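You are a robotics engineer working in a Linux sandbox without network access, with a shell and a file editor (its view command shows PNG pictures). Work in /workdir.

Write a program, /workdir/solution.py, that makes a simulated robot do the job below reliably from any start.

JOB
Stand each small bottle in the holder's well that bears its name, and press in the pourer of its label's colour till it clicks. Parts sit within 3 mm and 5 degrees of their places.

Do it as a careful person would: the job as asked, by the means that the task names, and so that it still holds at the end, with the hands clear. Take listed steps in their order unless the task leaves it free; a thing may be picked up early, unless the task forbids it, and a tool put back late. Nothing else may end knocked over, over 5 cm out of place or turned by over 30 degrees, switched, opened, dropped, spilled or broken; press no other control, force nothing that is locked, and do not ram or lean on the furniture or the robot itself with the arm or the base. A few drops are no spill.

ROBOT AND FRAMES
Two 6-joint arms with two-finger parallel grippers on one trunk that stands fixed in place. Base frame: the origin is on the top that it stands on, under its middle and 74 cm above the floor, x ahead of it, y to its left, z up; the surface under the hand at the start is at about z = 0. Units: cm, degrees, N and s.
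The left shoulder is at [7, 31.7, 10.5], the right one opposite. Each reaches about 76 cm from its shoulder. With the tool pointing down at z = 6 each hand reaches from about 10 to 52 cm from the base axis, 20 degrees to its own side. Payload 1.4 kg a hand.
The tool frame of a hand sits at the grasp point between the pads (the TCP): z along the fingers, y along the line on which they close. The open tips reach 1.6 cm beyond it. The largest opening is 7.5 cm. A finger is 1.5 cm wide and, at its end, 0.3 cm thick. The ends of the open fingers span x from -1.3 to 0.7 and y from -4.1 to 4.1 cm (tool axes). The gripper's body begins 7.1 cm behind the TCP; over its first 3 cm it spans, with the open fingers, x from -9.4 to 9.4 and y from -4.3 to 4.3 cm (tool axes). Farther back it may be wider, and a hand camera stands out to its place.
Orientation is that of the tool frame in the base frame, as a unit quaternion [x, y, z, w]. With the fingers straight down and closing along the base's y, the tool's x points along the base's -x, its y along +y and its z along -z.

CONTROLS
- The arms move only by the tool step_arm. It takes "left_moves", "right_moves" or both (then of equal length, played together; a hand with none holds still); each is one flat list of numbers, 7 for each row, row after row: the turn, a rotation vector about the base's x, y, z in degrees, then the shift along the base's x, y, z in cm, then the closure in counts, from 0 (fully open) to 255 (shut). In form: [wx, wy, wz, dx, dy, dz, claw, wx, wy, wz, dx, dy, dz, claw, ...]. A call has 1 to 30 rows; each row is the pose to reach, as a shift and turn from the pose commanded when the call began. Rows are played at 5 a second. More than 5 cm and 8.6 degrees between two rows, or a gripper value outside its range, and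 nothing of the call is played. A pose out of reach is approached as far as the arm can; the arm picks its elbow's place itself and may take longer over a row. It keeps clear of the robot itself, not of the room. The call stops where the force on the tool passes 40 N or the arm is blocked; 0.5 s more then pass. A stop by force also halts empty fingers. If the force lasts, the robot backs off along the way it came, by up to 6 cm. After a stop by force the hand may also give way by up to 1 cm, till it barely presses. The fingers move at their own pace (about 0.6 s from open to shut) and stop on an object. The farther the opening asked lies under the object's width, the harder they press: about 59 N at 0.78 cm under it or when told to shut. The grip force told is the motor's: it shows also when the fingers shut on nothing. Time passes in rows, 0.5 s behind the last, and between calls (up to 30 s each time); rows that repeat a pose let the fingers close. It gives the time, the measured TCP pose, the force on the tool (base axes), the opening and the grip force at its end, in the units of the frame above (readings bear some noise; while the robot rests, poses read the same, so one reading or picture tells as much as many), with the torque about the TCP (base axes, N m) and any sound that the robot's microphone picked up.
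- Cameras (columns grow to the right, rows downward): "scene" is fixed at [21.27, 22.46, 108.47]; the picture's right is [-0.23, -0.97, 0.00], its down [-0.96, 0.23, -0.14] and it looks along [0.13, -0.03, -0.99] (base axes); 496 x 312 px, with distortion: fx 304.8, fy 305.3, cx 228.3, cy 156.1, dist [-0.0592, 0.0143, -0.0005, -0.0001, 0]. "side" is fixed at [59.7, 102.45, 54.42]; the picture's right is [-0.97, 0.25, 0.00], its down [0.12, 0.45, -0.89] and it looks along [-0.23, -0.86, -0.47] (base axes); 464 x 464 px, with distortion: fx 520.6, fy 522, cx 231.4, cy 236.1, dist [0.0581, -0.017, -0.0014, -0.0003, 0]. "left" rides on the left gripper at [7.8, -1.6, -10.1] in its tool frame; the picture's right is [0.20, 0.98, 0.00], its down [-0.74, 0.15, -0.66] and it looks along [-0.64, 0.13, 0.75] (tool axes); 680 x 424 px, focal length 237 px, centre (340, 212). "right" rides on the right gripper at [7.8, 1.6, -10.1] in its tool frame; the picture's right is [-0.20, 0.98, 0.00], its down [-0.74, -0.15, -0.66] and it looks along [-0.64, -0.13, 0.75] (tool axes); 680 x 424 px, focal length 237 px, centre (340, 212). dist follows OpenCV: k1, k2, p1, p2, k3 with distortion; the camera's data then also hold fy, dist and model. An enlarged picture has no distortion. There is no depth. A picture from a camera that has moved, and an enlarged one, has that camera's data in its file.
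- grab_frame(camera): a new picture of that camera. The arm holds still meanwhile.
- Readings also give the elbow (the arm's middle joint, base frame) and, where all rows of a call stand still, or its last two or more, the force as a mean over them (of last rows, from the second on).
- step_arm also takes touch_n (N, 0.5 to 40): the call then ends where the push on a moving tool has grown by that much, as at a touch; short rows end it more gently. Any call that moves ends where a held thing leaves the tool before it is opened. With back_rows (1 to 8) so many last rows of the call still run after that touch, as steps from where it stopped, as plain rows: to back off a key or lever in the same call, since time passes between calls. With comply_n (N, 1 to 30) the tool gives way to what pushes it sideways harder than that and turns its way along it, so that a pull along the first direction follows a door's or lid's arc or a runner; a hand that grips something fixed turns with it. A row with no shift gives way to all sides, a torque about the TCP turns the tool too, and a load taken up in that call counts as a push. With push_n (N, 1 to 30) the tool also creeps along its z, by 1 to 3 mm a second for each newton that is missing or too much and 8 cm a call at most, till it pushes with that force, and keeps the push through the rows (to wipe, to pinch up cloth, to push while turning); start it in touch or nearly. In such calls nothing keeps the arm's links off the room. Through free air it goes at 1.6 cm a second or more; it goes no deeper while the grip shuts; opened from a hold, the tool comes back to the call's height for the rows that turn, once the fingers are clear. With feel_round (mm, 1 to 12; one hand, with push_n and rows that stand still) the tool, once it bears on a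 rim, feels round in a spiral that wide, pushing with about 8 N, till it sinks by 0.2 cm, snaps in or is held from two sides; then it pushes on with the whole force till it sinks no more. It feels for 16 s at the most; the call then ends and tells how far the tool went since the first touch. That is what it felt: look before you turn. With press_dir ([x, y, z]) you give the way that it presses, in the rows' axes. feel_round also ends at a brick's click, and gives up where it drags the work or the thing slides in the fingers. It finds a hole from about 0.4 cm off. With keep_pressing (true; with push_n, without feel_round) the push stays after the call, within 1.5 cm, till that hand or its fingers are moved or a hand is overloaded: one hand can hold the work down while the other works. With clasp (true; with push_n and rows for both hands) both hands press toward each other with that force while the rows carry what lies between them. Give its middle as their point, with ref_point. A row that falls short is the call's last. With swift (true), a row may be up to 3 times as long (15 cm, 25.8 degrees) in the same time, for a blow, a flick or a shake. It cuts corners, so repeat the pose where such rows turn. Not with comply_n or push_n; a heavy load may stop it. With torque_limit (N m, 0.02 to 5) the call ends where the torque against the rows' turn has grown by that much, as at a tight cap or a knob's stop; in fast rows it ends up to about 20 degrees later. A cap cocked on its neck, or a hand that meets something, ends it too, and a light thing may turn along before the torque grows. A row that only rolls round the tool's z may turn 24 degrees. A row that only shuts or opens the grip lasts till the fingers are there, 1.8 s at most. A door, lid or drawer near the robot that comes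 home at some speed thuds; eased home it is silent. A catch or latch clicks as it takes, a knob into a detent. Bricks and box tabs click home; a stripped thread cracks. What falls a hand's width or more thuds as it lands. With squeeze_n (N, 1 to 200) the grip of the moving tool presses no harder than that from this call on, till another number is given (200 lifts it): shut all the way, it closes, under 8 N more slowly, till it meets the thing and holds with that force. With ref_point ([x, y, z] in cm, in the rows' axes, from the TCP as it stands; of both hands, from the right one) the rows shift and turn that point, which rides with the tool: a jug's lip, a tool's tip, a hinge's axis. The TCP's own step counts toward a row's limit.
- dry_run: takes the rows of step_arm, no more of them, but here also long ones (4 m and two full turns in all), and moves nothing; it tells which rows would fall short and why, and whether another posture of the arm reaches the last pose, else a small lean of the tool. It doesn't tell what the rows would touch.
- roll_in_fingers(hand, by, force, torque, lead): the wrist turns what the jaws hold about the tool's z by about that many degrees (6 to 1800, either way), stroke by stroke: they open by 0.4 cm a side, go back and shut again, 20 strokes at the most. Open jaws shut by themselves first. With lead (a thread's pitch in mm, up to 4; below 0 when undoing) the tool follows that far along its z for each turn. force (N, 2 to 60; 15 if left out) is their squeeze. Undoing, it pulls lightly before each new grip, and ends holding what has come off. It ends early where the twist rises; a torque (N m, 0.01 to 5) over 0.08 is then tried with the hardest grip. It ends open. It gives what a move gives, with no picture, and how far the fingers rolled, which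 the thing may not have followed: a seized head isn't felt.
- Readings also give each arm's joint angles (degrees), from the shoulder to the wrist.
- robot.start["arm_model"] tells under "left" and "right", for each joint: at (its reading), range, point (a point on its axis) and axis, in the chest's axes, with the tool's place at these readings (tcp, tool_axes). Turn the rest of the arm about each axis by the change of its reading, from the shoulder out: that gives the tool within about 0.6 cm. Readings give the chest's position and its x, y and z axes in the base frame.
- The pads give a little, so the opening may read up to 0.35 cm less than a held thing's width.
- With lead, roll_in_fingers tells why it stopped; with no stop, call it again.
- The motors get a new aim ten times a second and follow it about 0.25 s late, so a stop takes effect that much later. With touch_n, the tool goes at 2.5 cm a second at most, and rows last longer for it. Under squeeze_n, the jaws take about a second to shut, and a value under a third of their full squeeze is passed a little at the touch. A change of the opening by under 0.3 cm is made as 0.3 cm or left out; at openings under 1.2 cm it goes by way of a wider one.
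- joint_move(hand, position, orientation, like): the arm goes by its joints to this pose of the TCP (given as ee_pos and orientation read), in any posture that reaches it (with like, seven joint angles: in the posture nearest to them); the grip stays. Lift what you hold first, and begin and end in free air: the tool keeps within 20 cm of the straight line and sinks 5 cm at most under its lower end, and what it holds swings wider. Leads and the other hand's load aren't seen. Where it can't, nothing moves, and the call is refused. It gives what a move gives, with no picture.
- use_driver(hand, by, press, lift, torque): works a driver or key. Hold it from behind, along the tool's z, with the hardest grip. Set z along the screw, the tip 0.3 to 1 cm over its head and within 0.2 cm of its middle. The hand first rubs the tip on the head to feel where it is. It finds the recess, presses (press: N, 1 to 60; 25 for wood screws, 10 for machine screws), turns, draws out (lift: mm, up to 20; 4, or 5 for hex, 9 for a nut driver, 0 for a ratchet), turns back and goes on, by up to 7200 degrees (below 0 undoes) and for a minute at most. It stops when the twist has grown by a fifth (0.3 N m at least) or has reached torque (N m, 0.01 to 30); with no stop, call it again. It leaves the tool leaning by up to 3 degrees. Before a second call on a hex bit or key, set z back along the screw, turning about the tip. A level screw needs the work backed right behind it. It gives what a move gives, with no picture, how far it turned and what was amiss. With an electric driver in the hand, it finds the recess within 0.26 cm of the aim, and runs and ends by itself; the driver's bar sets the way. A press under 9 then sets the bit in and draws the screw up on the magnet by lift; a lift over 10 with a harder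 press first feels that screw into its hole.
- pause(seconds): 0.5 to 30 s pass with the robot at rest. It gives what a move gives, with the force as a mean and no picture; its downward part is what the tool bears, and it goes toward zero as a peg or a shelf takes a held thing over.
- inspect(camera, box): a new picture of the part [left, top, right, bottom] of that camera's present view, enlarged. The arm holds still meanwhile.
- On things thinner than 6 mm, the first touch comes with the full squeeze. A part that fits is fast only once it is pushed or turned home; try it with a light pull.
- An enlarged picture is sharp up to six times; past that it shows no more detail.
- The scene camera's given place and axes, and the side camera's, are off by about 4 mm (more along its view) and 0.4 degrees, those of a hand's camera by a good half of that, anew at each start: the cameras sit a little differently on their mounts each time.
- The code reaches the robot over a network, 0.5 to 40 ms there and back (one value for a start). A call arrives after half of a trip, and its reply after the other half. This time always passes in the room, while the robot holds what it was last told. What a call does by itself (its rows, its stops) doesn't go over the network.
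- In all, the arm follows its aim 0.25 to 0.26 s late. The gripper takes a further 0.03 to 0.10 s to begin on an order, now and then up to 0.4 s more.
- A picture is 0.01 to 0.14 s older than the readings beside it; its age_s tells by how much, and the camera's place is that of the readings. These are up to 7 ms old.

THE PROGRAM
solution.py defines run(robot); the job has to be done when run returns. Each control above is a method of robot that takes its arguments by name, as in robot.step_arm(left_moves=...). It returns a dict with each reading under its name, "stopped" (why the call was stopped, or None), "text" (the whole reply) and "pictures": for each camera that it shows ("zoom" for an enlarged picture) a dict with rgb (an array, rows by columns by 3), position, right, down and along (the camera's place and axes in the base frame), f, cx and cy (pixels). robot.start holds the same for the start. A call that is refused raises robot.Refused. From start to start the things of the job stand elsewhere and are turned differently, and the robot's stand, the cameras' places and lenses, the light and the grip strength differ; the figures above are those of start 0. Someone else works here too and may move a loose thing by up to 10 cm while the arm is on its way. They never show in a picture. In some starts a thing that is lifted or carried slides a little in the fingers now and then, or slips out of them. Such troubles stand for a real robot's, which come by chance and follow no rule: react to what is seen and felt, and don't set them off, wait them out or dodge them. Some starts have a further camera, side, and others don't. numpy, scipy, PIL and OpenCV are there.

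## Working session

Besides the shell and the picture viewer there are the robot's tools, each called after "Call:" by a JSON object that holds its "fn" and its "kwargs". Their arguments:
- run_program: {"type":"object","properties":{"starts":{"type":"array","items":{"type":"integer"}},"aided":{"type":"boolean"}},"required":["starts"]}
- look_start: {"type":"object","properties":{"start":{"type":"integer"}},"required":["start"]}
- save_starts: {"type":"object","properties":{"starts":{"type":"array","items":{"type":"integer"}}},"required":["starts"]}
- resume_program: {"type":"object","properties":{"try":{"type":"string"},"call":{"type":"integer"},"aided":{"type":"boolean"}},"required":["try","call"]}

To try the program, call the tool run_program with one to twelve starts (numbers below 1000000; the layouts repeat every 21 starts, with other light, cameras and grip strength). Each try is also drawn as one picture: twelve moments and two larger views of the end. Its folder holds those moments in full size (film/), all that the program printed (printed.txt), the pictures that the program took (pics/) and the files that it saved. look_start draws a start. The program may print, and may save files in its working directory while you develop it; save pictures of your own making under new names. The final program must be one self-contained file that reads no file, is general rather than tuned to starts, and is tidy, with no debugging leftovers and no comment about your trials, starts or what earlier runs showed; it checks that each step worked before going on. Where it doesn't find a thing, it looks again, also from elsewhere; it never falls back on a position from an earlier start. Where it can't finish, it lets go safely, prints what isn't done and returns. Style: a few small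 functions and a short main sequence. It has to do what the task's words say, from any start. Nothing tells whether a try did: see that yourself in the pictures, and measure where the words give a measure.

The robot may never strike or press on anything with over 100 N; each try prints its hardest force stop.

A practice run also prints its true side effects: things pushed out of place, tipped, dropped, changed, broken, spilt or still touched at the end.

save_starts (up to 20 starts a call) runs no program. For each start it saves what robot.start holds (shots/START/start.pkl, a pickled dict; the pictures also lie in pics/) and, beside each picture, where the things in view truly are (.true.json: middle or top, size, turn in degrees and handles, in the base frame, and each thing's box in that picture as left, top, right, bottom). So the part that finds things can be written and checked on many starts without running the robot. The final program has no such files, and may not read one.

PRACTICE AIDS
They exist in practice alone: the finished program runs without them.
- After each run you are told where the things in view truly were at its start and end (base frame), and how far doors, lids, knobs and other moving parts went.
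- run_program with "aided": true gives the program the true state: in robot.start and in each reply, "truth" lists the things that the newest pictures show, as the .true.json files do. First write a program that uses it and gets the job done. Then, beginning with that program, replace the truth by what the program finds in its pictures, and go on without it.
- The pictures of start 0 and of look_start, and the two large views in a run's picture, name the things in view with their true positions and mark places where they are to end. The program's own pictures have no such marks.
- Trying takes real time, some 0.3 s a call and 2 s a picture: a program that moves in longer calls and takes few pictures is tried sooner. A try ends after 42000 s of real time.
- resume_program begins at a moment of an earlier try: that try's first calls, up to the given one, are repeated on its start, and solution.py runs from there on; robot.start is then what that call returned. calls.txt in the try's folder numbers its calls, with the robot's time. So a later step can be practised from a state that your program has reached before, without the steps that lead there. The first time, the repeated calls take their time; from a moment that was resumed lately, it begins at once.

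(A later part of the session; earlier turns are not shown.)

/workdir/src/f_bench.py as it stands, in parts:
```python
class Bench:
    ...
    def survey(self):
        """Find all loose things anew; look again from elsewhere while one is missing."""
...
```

```bash
cd /workdir; cat exp/dev.py exp/trace.py exp/e7.py exp/e6.py tools/offl.py tools/build.sh tools/embed.py; cat exp/t10.py
```

```text
# ---- dev helpers
import time, pickle, os
np.set_printoptions(precision=2,suppress=True,linewidth=170)
NAMES=dict(zip(('spiced','peach','basil','cacao'),COLOURS))
COUNT=[0]
def overlay(view,things,arm=None,k=1):
    im=cv2.resize((view.rgb[...,::-1]**.75*255).astype(np.uint8),None,fx=k,fy=k)
    for t in things:
        T=arm.tool()@t.pose if arm is not None and t is arm.load else t.pose
        for X,*_ in outlines(t):
            L=apply(inv(view.pose)@T,X)
            if L[:,2].min()<1: continue
            h=cv2.convexHull(((view.pixels(L)+.5)*k-.5).astype(np.float32))[:,0]
            for a,b in zip(h,np.roll(h,-1,0)):
                if np.abs(a).max()<5000 and np.abs(b).max()<5000:
                    for u in np.arange(0,1,6/max(norm(b-a),6)): cv2.circle(im,tuple(np.rint(a+u*(b-a)).astype(int)),0,(0,255,255),-1)
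    return im
def dump(tag,views,things,arm=None):
    for i,v in enumerate(views):
        cv2.imwrite(f'd{COUNT[0]:03d}_{tag}_{i}.jpg',overlay(v,things,arm))
    COUNT[0]+=1
def true_things(reply):
    out={}
    for t in reply['truth']:
        n=t['name'].split()
        if n[-1]=='bottle': out['bottle',NAMES[n[0]]]=t
        elif n[-1]=='pourer': out['pourer',n[0]]=t
        else: out[n[-1],None]=t
    return out
def tell(arm,tag):
    r=arm.reply
    extra={k:v for k,v in r.items() if not k.startswith(('left_','right_','chest')) and k not in('text','pictures','truth','t','stopped') and 'allow' not in k}
    print(f'{tag:14s} t={r["t"]} tool',arm.tool()[:3,3],'aim-q',arm.aim-arm.q,'F',arm.force,'open',arm.opening,extra or '')
class Counting:
    def __init__(s,r): s.r=r;s.n=0;s.start=r.start;s.Refused=r.Refused;s.log=[]
    def __getattr__(s,k):
        f=getattr(s.r,k)
        def g(**kw):
            s.n+=1;rep=f(**kw)
            if 'truth' in rep: s.truth=rep['truth']
            return rep
        return g
def save(bench,tag):
    r=bench.robot;bench.robot=bench.arm.robot=None;o=bench.overview;bench.overview=freeze([o])[0];rep=bench.arm.reply;bench.arm.reply={k:v for k,v in rep.items() if k!='pictures'}
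    plain=lambda t:(t.kind,t.pose,t.colour)
    d=dict(arm={k:v for k,v in bench.arm.__dict__.items() if k!='load'},load=bench.arm.load and (bench.arm.load.kind,bench.arm.load.colour),fixed=[plain(t) for t in bench.fixed],loose={k:plain(t) for k,t in bench.loose.items()},
       rest={k:v for k,v in bench.__dict__.items() if k not in('arm','fixed','loose','holder')})
    pickle.dump(d,open(f'state{r.n}.pkl','wb'));bench.robot=bench.arm.robot=r;bench.overview=o
    print('saved',r.n,tag)
def restore(robot,f):
    d=pickle.load(open(f,'rb')) if isinstance(f,str) else pickle.loads(f);b=Bench.__new__(Bench);b.__dict__.update(d['rest']);b.robot=robot
    v=View.__new__(View);v.__dict__.update(b.overview);v.rgb=v.rgb.astype(np.float32)/255;b.overview=v
    b.arm=Arm.__new__(Arm);b.arm.__dict__.update(d['arm']);b.arm.robot=robot
    b.fixed=[Thing(*t) for t in d['fixed']];b.holder=[t for t in b.fixed if t.kind=='holder'][0];b.loose={k:Thing(*t) for k,t in d['loose'].items()};b.arm.load=d['load'] and b.loose[d['load']]
    return b
def freeze(views):
    return [dict(v.__dict__,rgb=(v.rgb*255+.5).astype(np.uint8),blurred={}) for v in views]
LOG=open('log.txt','w')
def log(*a): print(*a,file=LOG,flush=True)
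_look=look
def look(arm,views,spreads,*a,**k):
    d0=arm.tool();p0={t:t.pose for t in spreads};sh,cov=_look(arm,views,spreads,*a,**k)
    log(f' look d{COUNT[0]:03d} hand',gap(d0,arm.tool()),*[f'| {t.kind}{t.colour if t.kind!="holder" else ""} {sh[t].max(0)[:3] if t.kind!="holder" else sh[t].sum().round(1)} {gap(p0[t],t.pose) if spreads[t] is not None else ""}' for t in spreads])
    if len(views)>1: dump('look',views[-1:],list(spreads),arm)
    else: COUNT[0]+=1
    return sh,cov
_play=Arm.play
def play(arm,aims,**k):
    try: _play(arm,aims,**k)
    finally:
        r=arm.reply;extra={k:v for k,v in r.items() if not k.startswith(('left_','right_','chest')) and k not in('text','pictures','truth','t') and v and 'allow' not in k}
        log(f'{arm.robot.n} t={r["t"]} n{len(aims)} held',arm.held()[:3,3],'aim-q',arm.aim-arm.q,'F',arm.force,'op',arm.opening,extra or '')
        DATA.append((arm.q,arm.aim,arm.force,r[arm.hand+'_wrist_torque'],arm.burden,r['text']))
DATA=[]
Arm.play=play
def traced(f):
    def g(*a,**k):
        t=time.time();log('>>',f.__name__);r=f(*a,**k);log('<<',f.__name__,f'{time.time()-t:.1f}s',r if np.isscalar(r) else '');return r
    return g
for n_ in ('choose_grasp','take','bring','line_up','lower','let_go','calibrate'): globals()[n_]=traced(globals()[n_])
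def run(robot):
    robot=Counting(robot);b=restore(robot,STATE);robot.n=151;arm=b.arm
    bot=b.loose['bottle','green'];p=b.loose['pourer','green'];seat=pose((MOUTH-CORK)*UP);bot.pose=upright_at(bot.pose,np.r_[bot.pose[:2,3],1])
    def rel(tag):
        print(tag,(inv(bot.pose)@p.pose)[:3,3],tilt(p.pose),tilt(bot.pose))
    try:
        let_go(b);p.pose=upright_at(p.pose,(bot.pose@seat)[:3,3]+.3*UP);sight(b,p,.6,.3);rel('released');save(b,'released')
        ways=[(inv(leaning((3.5+1.6+1)*UP,0,lean,roll)),1.2,abs(lean-10)/5) for lean in (4,10,16,22,28) for roll in range(-90,91,30)]
        reach_for(b,p,ways);rel('above');arm.grip(1.4);save(b,'above')
        dump('in',hand_views(arm,(p.middle(),3))[1:],[p,bot],arm)
        arm.glide(raised(arm.tool(),-1),.5)
        q0=arm.solve(raised(arm.tool(),-.2));lead=arm.lag.mean(0);print('q0',q0)
        for F in range(2,42,3):
            arm.burden=-F;aim=q0+lead-arm.give(q0);arm.play(steps(arm.aim,aim)+[aim]*2);log('   F',F,arm.q-q0,arm.reply['right_wrist_torque'])
            if 'click' in arm.reply['text']: print(F,arm.force,{k:v for k,v in arm.reply.items() if 'click' in str(v) and k!='text'});break
        dump('in',hand_views(arm,(p.middle(),3))[1:],[p,bot],arm)
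        arm.burden=0;arm.play(steps(arm.aim,q0)+[q0]);arm.glide(raised(arm.tool(),1));arm.grip(4);arm.glide(raised(arm.tool(),5));p.pose=upright_at(p.pose,(bot.pose@seat)[:3,3]);sight(b,p,.6,.3);rel('end')
    finally: pickle.dump(DATA,open('data.pkl','wb'))
def run(robot):
    robot=Counting(robot);b=Bench(robot);b.prepare();b.survey();print(b.arm.errors,len(b.loose));save(b,'surveyed')
    try:
        for c in COLOURS:
            stand_bottle(b,c);save(b,c);print(gap(b.well(c),b.loose['bottle',c].pose)[:3],tilt(b.loose['bottle',c].pose))
    finally: pickle.dump(DATA,open('data.pkl','wb'))
import glob,pickle,json
from tools.util import *
def load_src(g,*extra):
    for f in sorted(glob.glob('/workdir/src/*.py'))+['/workdir/exp/dev.py',*extra]: exec(compile(open(f).read(),f,'exec'),g)
def thaw(g,ds):
    out=[]
    for d in ds:
        v=g['View'].__new__(g['View']);v.__dict__.update(d);v.rgb=d['rgb'].astype(np.float32)/255;v.blurred={};out.append(v)
    return out
def load_survey(g,f):
    d=pickle.load(open(f,'rb'));vs=thaw(g,d['views']);th=[g['Thing'](*t) for t in d['things']]
    sc=[v for v in vs if v.pose[2,3]>80];h=g['Thing']('holder',th[0].pose,th[0].colour);g['locate'](sc,h,(1,1,1,.01,.01,.01),.6,.15)
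    for v in sc: v.pose[:3,3]-=h.pose[:3,3]-th[0].pose[:3,3]
    s=int(f.split('start')[-1].split('/')[0]);s=28 if s%21==7 else s%21
    T=g['true_things']({'truth':[x for f in glob.glob(f'shots/{s}/pics/*.true.json') for x in json.load(open(f))['things']]})
    return d,vs,th,T
def crops(g,vs,x,r=6,n=160,extra=()):
    out=[]
    for v in vs:
        p=g['apply'](x.pose,(0,0,4));L=g['apply'](np.linalg.inv(v.pose),p);uv=v.project(p)
        if L[2]<3 or not v.holds(uv): continue
        k=n/2/(r*v.f[0]/L[2]);M=np.array([[k,0,n/2-k*uv[0]],[0,k,n/2-k*uv[1]]])
        im=cv2.warpAffine((v.rgb[...,::-1]**.75*255).astype(np.uint8),M,(n,n),flags=cv2.INTER_CUBIC)
        for X,*_ in g['outlines'](x)+list(extra):
            h=cv2.convexHull((v.project(g['apply'](x.pose,X))@M[:,:2].T+M[:,2]).astype(np.float32))[:,0]
            for a,b in zip(h,np.roll(h,-1,0)):
                for u in np.arange(0,1,5/max(np.linalg.norm(b-a),5)): cv2.circle(im,tuple(np.rint(a+u*(b-a)).astype(int)),0,(0,255,255),-1)
        if x.kind=='pourer':
            for u in v.project(g['apply'](x.pose,g['SPOUT']))@M[:,:2].T+M[:,2]: cv2.circle(im,tuple(np.rint(u).astype(int)),1,(255,0,255),-1)
        out.append(im)
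    return out
#!/bin/bash
# build.sh [extra files...]  -> solution.py
cd /workdir; cat src/*.py "$@" > solution.py; python3 -m py_compile solution.py && wc -l solution.py
import sys,base64,zlib,pickle
d=pickle.load(open(sys.argv[1],'rb'));d['rest']['overview']['rgb']=d['rest']['overview']['rgb'][:2,:2]
open('exp/state.py','w').write('import base64,zlib\nSTATE=zlib.decompress(base64.b64decode(%r))\n'%base64.b64encode(zlib.compress(pickle.dumps(d))))
from tools.offl import *
load_src(globals())
b=restore(None,'runs/011_start15/state78.pkl');arm=b.arm
bot=b.loose['bottle','blue'];seats=spun(bot.pose@pose((MOUTH-CORK)*UP))
for c in COLOURS:
    p=b.loose['pourer',c];t=time.time();tool,op=choose_grasp(b,p,grips('pourer'),seats)
    print(c,p.middle(),p.pose[:3,2],p.pose[:3,0],f'{time.time()-t:.1f}s',op)
    if tool is not None:
        held=inv(tool)@p.pose;cs=appraise(arm,seats@inv(held),'pourer',5,b.around(TABLE,p));print('  q',arm.solve(tool),'held',held[:3,3],held[:3,2],'dest',cs.min(),arm.solve(seats[cs.argmin()]@inv(held)))
```

```bash
cd /workdir; ls shots/0 shots/0/pics; ls v | tail -30; python3 - <<'E'
import json,glob
import numpy as np
for s in list(range(21)):
    s2=28 if s==7 else s
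    fs=glob.glob(f'shots/{s2}/pics/*.true.json')
    if not fs: print(s,'none');continue
    T={}
    for f in fs:
        for t in json.load(open(f))['things']: T[t['name']]=t
    if s==0: print(json.dumps(T,indent=0)[:2500].replace('\n',' '))
    print(s,' | '.join(f"{n.split()[0][:4]}{n.split()[-1][0]} {np.round(t.get('middle',t.get('top')),0).astype(int).tolist()}" for n,t in T.items()))
E
```

```text
shots/0:
pics
start.pkl

shots/0/pics:
000_left.json
000_left.png
000_left.true.json
000_right.json
000_right.png
000_right.true.json
000_scene.json
000_scene.png
000_scene.true.json
000_side.json
000_side.png
000_side.true.json
a.jpg
a.png
b.png
cal.pkl
{ "spiced rum bottle": { "name": "spiced rum bottle", "centre": [ 64.8, 38.5, 5.9 ], "size": [ 5.4, 5.4, 11.8 ], "yaw": -44.0, "tilt": 0, "foot_top_z": [ 0.0, 11.8 ] }, "peach syrup bottle": { "name": "peach syrup bottle", "centre": [ 23.2, 47.2, 5.9 ], "size": [ 5.4, 5.4, 11.8 ], "yaw": 101.0, "tilt": 0, "foot_top_z": [ 0.0, 11.8 ], "box": [ 209, 151, 291, 245 ] }, "basil syrup bottle": { "name": "basil syrup bottle", "centre": [ 15.1, -2.6, 5.9 ], "size": [ 5.4, 5.4, 11.8 ], "yaw": 103.0, "tilt": 0, "foot_top_z": [ 0.0, 11.8 ] }, "cacao syrup bottle": { "name": "cacao syrup bottle", "centre": [ 36.1, 12.8, 5.9 ], "size": [ 5.4, 5.4, 11.8 ], "yaw": -69.0, "tilt": 0, "foot_top_z": [ 0.0, 11.8 ] }, "blue pourer": { "name": "blue pourer", "centre": [ 47.0, 20.4, 1.5 ], "size": [ 3.1, 3.0, 8.0 ], "yaw": 143.0, "tilt": 90, "foot_top_z": [ -0.3, 3.2 ], "box": [ 43, 262, 112, 286 ] }, "orange pourer": { "name": "orange pourer", "centre": [ 57.6, 44.7, 1.5 ], "size": [ 3.1, 3.0, 8.0 ], "yaw": 96.0, "tilt": 90, "foot_top_z": [ -0.3, 3.2 ], "box": [ 239, 313, 258, 335 ] }, "green pourer": { "name": "green pourer", "centre": [ 53.9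, 42.4, 1.4 ], "size": [ 3.1, 3.0, 8.0 ], "yaw": -153.0, "tilt": 90, "foot_top_z": [ -0.7, 3.6 ], "box": [ 242, 305, 252, 316 ] }, "red pourer": { "name": "red pourer", "centre": [ 44.9, 26.0, 1.5 ], "size": [ 3.1, 3.0, 8.0 ], "yaw": -15.0, "tilt": 90, "foot_top_z": [ -0.3, 3.2 ], "box": [ 85, 269, 124, 288 ] }, "pourer block": { "name": "pourer block", "centre": [ 24.0, 32.5, 1.4 ], "size": [ 20.0, 5.0, 2.8 ], "yaw": -135.0, "tilt": 0, "foot_top_z": [ 0.0, 2.8 ], "box": [ 0, 36, 211, 239 ] }, "leaflet": { "name": "leaflet", "centre": [ 56.0, 5.7, 13.3 ], "size": [ 42.0, 19.3, 26.5 ], "yaw": -138.0, "tilt": 0, "foot_top_z": [ 0.0, 26.5 ], "box": [ 0, 256, 153, 424 ] } }AttributeError: 'NoneType' object has no attribute 'rint'

The above exception was the direct cause of the following exception:

Traceback (most recent call last):
  File "<stdin>", line 11, in <module>
  File "<stdin>", line 11, in <genexpr>
TypeError: loop of ufunc does not support argument 0 of type NoneType which has no callable rint method
```

View /workdir/runs/024_start15/film.png

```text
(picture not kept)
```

```bash
cd /workdir; ls runs | head -70 | tr '\n' ' '; python3 - <<'E'
import json,glob
import numpy as np
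for s in list(range(21)):
    s2=28 if s==7 else s
    fs=glob.glob(f'shots/{s2}/pics/*.true.json')
    if not fs: print(s,'none');continue
    T={}
    for f in fs:
        for t in json.load(open(f))['things']: T[t['name']]=t
    print(s,' | '.join(f"{n.split()[0][:4]}{n.split()[-1][0]} {np.round(t['centre'],0).astype(int).tolist()}" + (f" t{t['tilt']}" if t['tilt'] not in (0,90) else '') for n,t in T.items()))
E
```

```text
003_start0 004_start15 005_start15 006_start15 007_start15 008_start0 008_start1 008_start16 008_start6 009_start23 009_start24 009_start28 009_start29 009_start30 009_start31 009_start33 009_start34 009_start35 009_start38 009_start39 009_start40 010_start15 011_start15 012_start15 013_start15 014_start15 015_start15 016_start15 017_start15 018_start15 019_start15 020_start15 021_start15 022_start15 023_start15 024_start15 0 spicb [65, 38, 6] | peacb [23, 47, 6] | basib [15, -3, 6] | cacab [36, 13, 6] | bluep [47, 20, 2] | oranp [58, 45, 2] | greep [54, 42, 1] | redp [45, 26, 2] | pourb [24, 32, 1] | leafl [56, 6, 13]
1 spicb [26, 13, 6] | peacb [12, 6, 6] | basib [52, -10, 6] | cacab [44, -48, 6] | bluep [42, -20, 5] | oranp [34, 1, 2] | greep [54, -48, 2] | redp [34, -45, 2] | pourb [31, -26, 1] | leafl [64, 0, 13]
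2 spicb [66, 28, 6] | peacb [63, 41, 6] | basib [42, 5, 6] | cacab [27, 36, 6] | bluep [20, 22, 2] | oranp [38, 41, 2] | greep [24, 12, 2] | redp [30, -5, 2] | pourb [31, 26, 1] | leafl [63, 0, 13]
3 spicb [9, 12, 6] | peacb [29, 14, 6] | basib [33, -32, 6] | cacab [41, 0, 6] | bluep [45, -13, 2] | oranp [15, -6, 2] | greep [47, -28, 2] | redp [16, -25, 2] | pourb [22, -15, 1] | leafl [57, 10, 13]
4 none
5 spicb [18, 6, 6] | peacb [29, 10, 6] | basib [61, -46, 6] | cacab [52, -39, 6] | bluep [45, -10, 2] | oranp [54, -15, 2] | greep [33, -34, 2] | redp [38, 0, 2] | pourb [31, -26, 1] | leafl [64, -2, 13]
6 spicb [38, -4, 6] | peacb [21, -31, 6] | basib [62, -34, 6] | cacab [57, -46, 6] | bluep [29, -44, 2] | oranp [43, -12, 2] | greep [15, -16, 2] | redp [30, -8, 3] t70 | pourb [31, -26, 1] | leafl [55, 9, 13]
7 spicb [12, 16, 6] | peacb [29, 11, 6] | basib [56, -39, 6] | cacab [52, -12, 6] | bluep [42, -31, 2] | oranp [29, -17, 2] | greep [34, 0, 2] | redp [20, -29, 2] | pourb [24, -18, 1] | leafl [50, 13, 13]
8 spicb [29, 9, 6] | peacb [14, -7, 6] | basib [51, -21, 6] | cacab [59, -33, 6] | bluep [13, -22, 2] | oranp [43, -17, 2] | greep [16, -40, 2] | redp [32, -7, 2] | pourb [28, -29, 1] | leafl [62, -4, 13]
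9 spicb [10, -11, 6] | peacb [11, 4, 6] | basib [29, -52, 6] | cacab [49, -21, 6] | bluep [49, -39, 2] | oranp [25, 3, 2] | greep [37, -7, 2] | redp [18, -37, 2] | pourb [24, -26, 1] | leafl [58, -8, 13]
10 spicb [20, 14, 6] | peacb [16, -21, 6] | basib [63, -21, 6] | cacab [54, -17, 6] | bluep [39, -16, 5] | oranp [33, 0, 2] | greep [26, -13, 2] | redp [44, -38, 2] | pourb [28, -22, 1] | leafl [58, 8, 13]
11 spicb [18, 14, 6] | peacb [36, 2, 6] | basib [57, -18, 6] | cacab [60, -48, 6] | bluep [46, -8, 2] | oranp [36, -41, 2] | greep [25, -32, 2] | redp [19, -9, 2] | pourb [31, -26, 1] | leafl [63, 1, 13]
12 spicb [12, 3, 6] | peacb [27, 15, 6] | basib [34, 6, 6] | cacab [33, -32, 6] | bluep [36, -12, 5] | oranp [48, -16, 2] | greep [50, -30, 2] | redp [11, -8, 2] | pourb [24, -18, 1] | leafl [58, 6, 13]
13 spicb [15, 11, 6] | peacb [34, -2, 6] | basib [58, -32, 6] | cacab [17, -37, 6] | bluep [42, -13, 2] | oranp [14, -10, 2] | greep [35, -39, 2] | redp [25, 9, 2] | pourb [20, -22, 1] | leafl [54, 4, 13]
14 spicb [18, 5, 6] | peacb [21, -9, 6] | basib [24, -39, 6] | cacab [60, -47, 6] | bluep [39, -2, 2] | oranp [37, -25, 2] | greep [61, -30, 2] | redp [48, -13, 2] | pourb [31, -26, 1] | leafl [53, 7, 13]
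15 spicb [32, 6, 6] | peacb [17, -13, 6] | basib [42, -37, 6] | cacab [52, -47, 6] | bluep [51, -15, 2] | oranp [14, 2, 2] | greep [16, -22, 2] | redp [38, -1, 2] | pourb [31, -26, 1] | leafl [57, 3, 13]
16 spicb [32, 5, 6] | peacb [10, -10, 6] | basib [52, -12, 6] | cacab [48, -36, 6] | bluep [46, -6, 2] | oranp [19, 10, 2] | greep [32, -27, 5] | redp [39, -15, 3] t70 | pourb [30, -26, 1] | leafl [54, 11, 13]
17 spicb [20, -1, 6] | peacb [18, -35, 6] | basib [49, -17, 6] | cacab [57, -41, 6] | bluep [39, -48, 2] | oranp [40, -22, 5] | greep [35, -7, 2] | redp [33, -17, 5] | leafl [63, -3, 13] | pourb [28, -29, 1]
18 spicb [73, 29, 6] | peacb [46, 37, 6] | basib [24, -5, 6] | cacab [16, 2, 6] | bluep [48, 8, 2] | oranp [28, 37, 2] | greep [28, 16, 2] | redp [38, 1, 2] | pourb [31, 26, 1] | leafl [60, -2, 13]
19 spicb [28, 12, 6] | peacb [35, 4, 6] | basib [40, -5, 6] | cacab [70, -15, 6] | bluep [52, -54, 2] | oranp [39, -50, 2] | greep [22, 4, 2] | redp [17, -18, 2] | pourb [31, -26, 1] | leafl [53, 12, 13]
20 none
```

```bash
cd /workdir; ls exp; python3 - <<'E'
import pickle,glob
for f in sorted(glob.glob('runs/00[89]_*/survey.pkl'))[:2]:
    d=pickle.load(open(f,'rb'));print(f,d.keys(),[ (t[0],t[2]) for t in d['things']],{k:v for k,v in d.items() if k not in('views','things')})
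E
cat exp/t9.py | head -40
```

```text
dev.py
e2.py
e3.py
e4.py
e5.py
e6.py
e7.py
e8.py
lib0.py
setup.py
state.py
t1.py
t10.py
t11.py
t12.py
t13.py
t2.py
t3.py
t4.py
t5.py
t6.py
t7.py
t8.py
t9.py
trace.py
vis0.py
runs/008_start0/survey.pkl dict_keys(['views', 'things', 'base', 'errors', 'lens', 'lag', 'aim', 'hand']) [('holder', ('blue', 'orange', 'green', 'red')), ('leaflet', None), ('pole', None), ('arm', None)] {'base': array([[ 1.  ,  0.  ,  0.  ,  6.  ],
       [ 0.  ,  1.  ,  0.  , 30.  ],
       [ 0.  ,  0.  ,  1.  , 10.51],
       [ 0.  ,  0.  ,  0.  ,  1.  ]]), 'errors': array([ 0.6252129 ,  0.40136854,  0.07080147,  0.9129749 ,  0.20904183,
       -0.58570858, -0.10883238, -0.82229405, -0.34262567, -0.15207816,
        0.23891614,  0.15926006, -0.0254427 , -0.07138424, -0.01679251]), 'lens': array([[ 2.02840754e-01, -7.38461019e-01, -6.43063723e-01,
         7.79240262e+00],
       [ 9.79211135e-01,  1.52240639e-01,  1.34046043e-01,
        -1.60355222e+00],
       [-1.08734519e-03, -6.56885159e-01,  7.53989858e-01,
        -1.01838253e+01],
       [ 0.00000000e+00,  0.00000000e+00,  0.00000000e+00,
         1.00000000e+00]]), 'lag': array([[-0.25, -0.8 , -0.8 , -0.6 , -0.65, -0.7 ],
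       [ 0.25,  0.8 ,  0.8 ,  0.6 ,  0.65,  0.7 ]]), 'aim': array([ 11.4246807 ,  -6.91194875,  -3.54766751, -15.08414598,
        -5.64554775,  70.60291318]), 'hand': 'left'}
runs/008_start1/survey.pkl dict_keys(['views', 'things', 'base', 'errors', 'lens', 'lag', 'aim', 'hand']) [('holder', ('blue', 'orange', 'green', 'red')), ('leaflet', None), ('pole', None), ('arm', None)] {'base': array([[  1.  ,   0.  ,   0.  ,   6.01],
       [  0.  ,   1.  ,   0.  , -29.99],
       [  0.  ,   0.  ,   1.  ,  10.52],
       [  0.  ,   0.  ,   0.  ,   1.  ]]), 'errors': array([-0.31366226, -0.01619446, -0.11280765,  0.38355311,  0.21495289,
        0.62202377, -0.10392224, -0.26251938, -0.36784315,  0.05929324,
       -0.20233702, -0.02058485, -0.10913093,  0.19588583,  0.01266561]), 'lens': array([[-2.02822789e-01, -7.37453343e-01, -6.44224715e-01,
         7.77620009e+00],
       [ 9.79214953e-01, -1.52077813e-01, -1.34202886e-01,
         1.66592067e+00],
       [ 9.96081704e-04, -6.58053878e-01,  7.52970186e-01,
        -1.00257884e+01],
       [ 0.00000000e+00,  0.00000000e+00,  0.00000000e+00,
         1.00000000e+00]]), 'lag': array([[-0.25, -0.8 , -0.8 , -0.6 , -0.65, -0.7 ],
       [ 0.25,  0.8 ,  0.8 ,  0.6 ,  0.65,  0.7 ]]), 'aim': array([ 46.73702311,  -7.45872479,  -1.75374847, -15.44033537,
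        -5.04830725,  70.31001465]), 'hand': 'right'}
from tools.offl import *
load_src(globals())
class R: pass
r=R(); r.start=pickle.load(open('shots/15/start.pkl','rb'))
b=Bench(r);arm=b.arm
whole=[b.overview];holder=b.holder;b.fixed+=[holder,find_leaflet(whole,holder)]
middle = holder.pose[:3, 3]
heading, reach = heading_of(arm, middle), norm((middle - arm.base[:3, 3])[:2])
print(arm.hand,heading,reach,arm.base[:3,3])
for turn, nearer, lean, roll, sideways in ((0, 12, 24, 0, 0), (20, 4, 25, -80, 0), (15, 8, 30, -30, -30),(0, 14, 50, 0, 0), (-15, 8, 30, 30, 30), (-20, 4, 25, 80, 0)):
    goal = lookout(arm, heading + turn, max(reach - nearer, 18), 22, lean, roll, sideways)
    print(goal,[(t.kind,arm.clearance(goal[None],[t],7.5)[0].round(1)) for t in [CROWD,*b.around()]])
```

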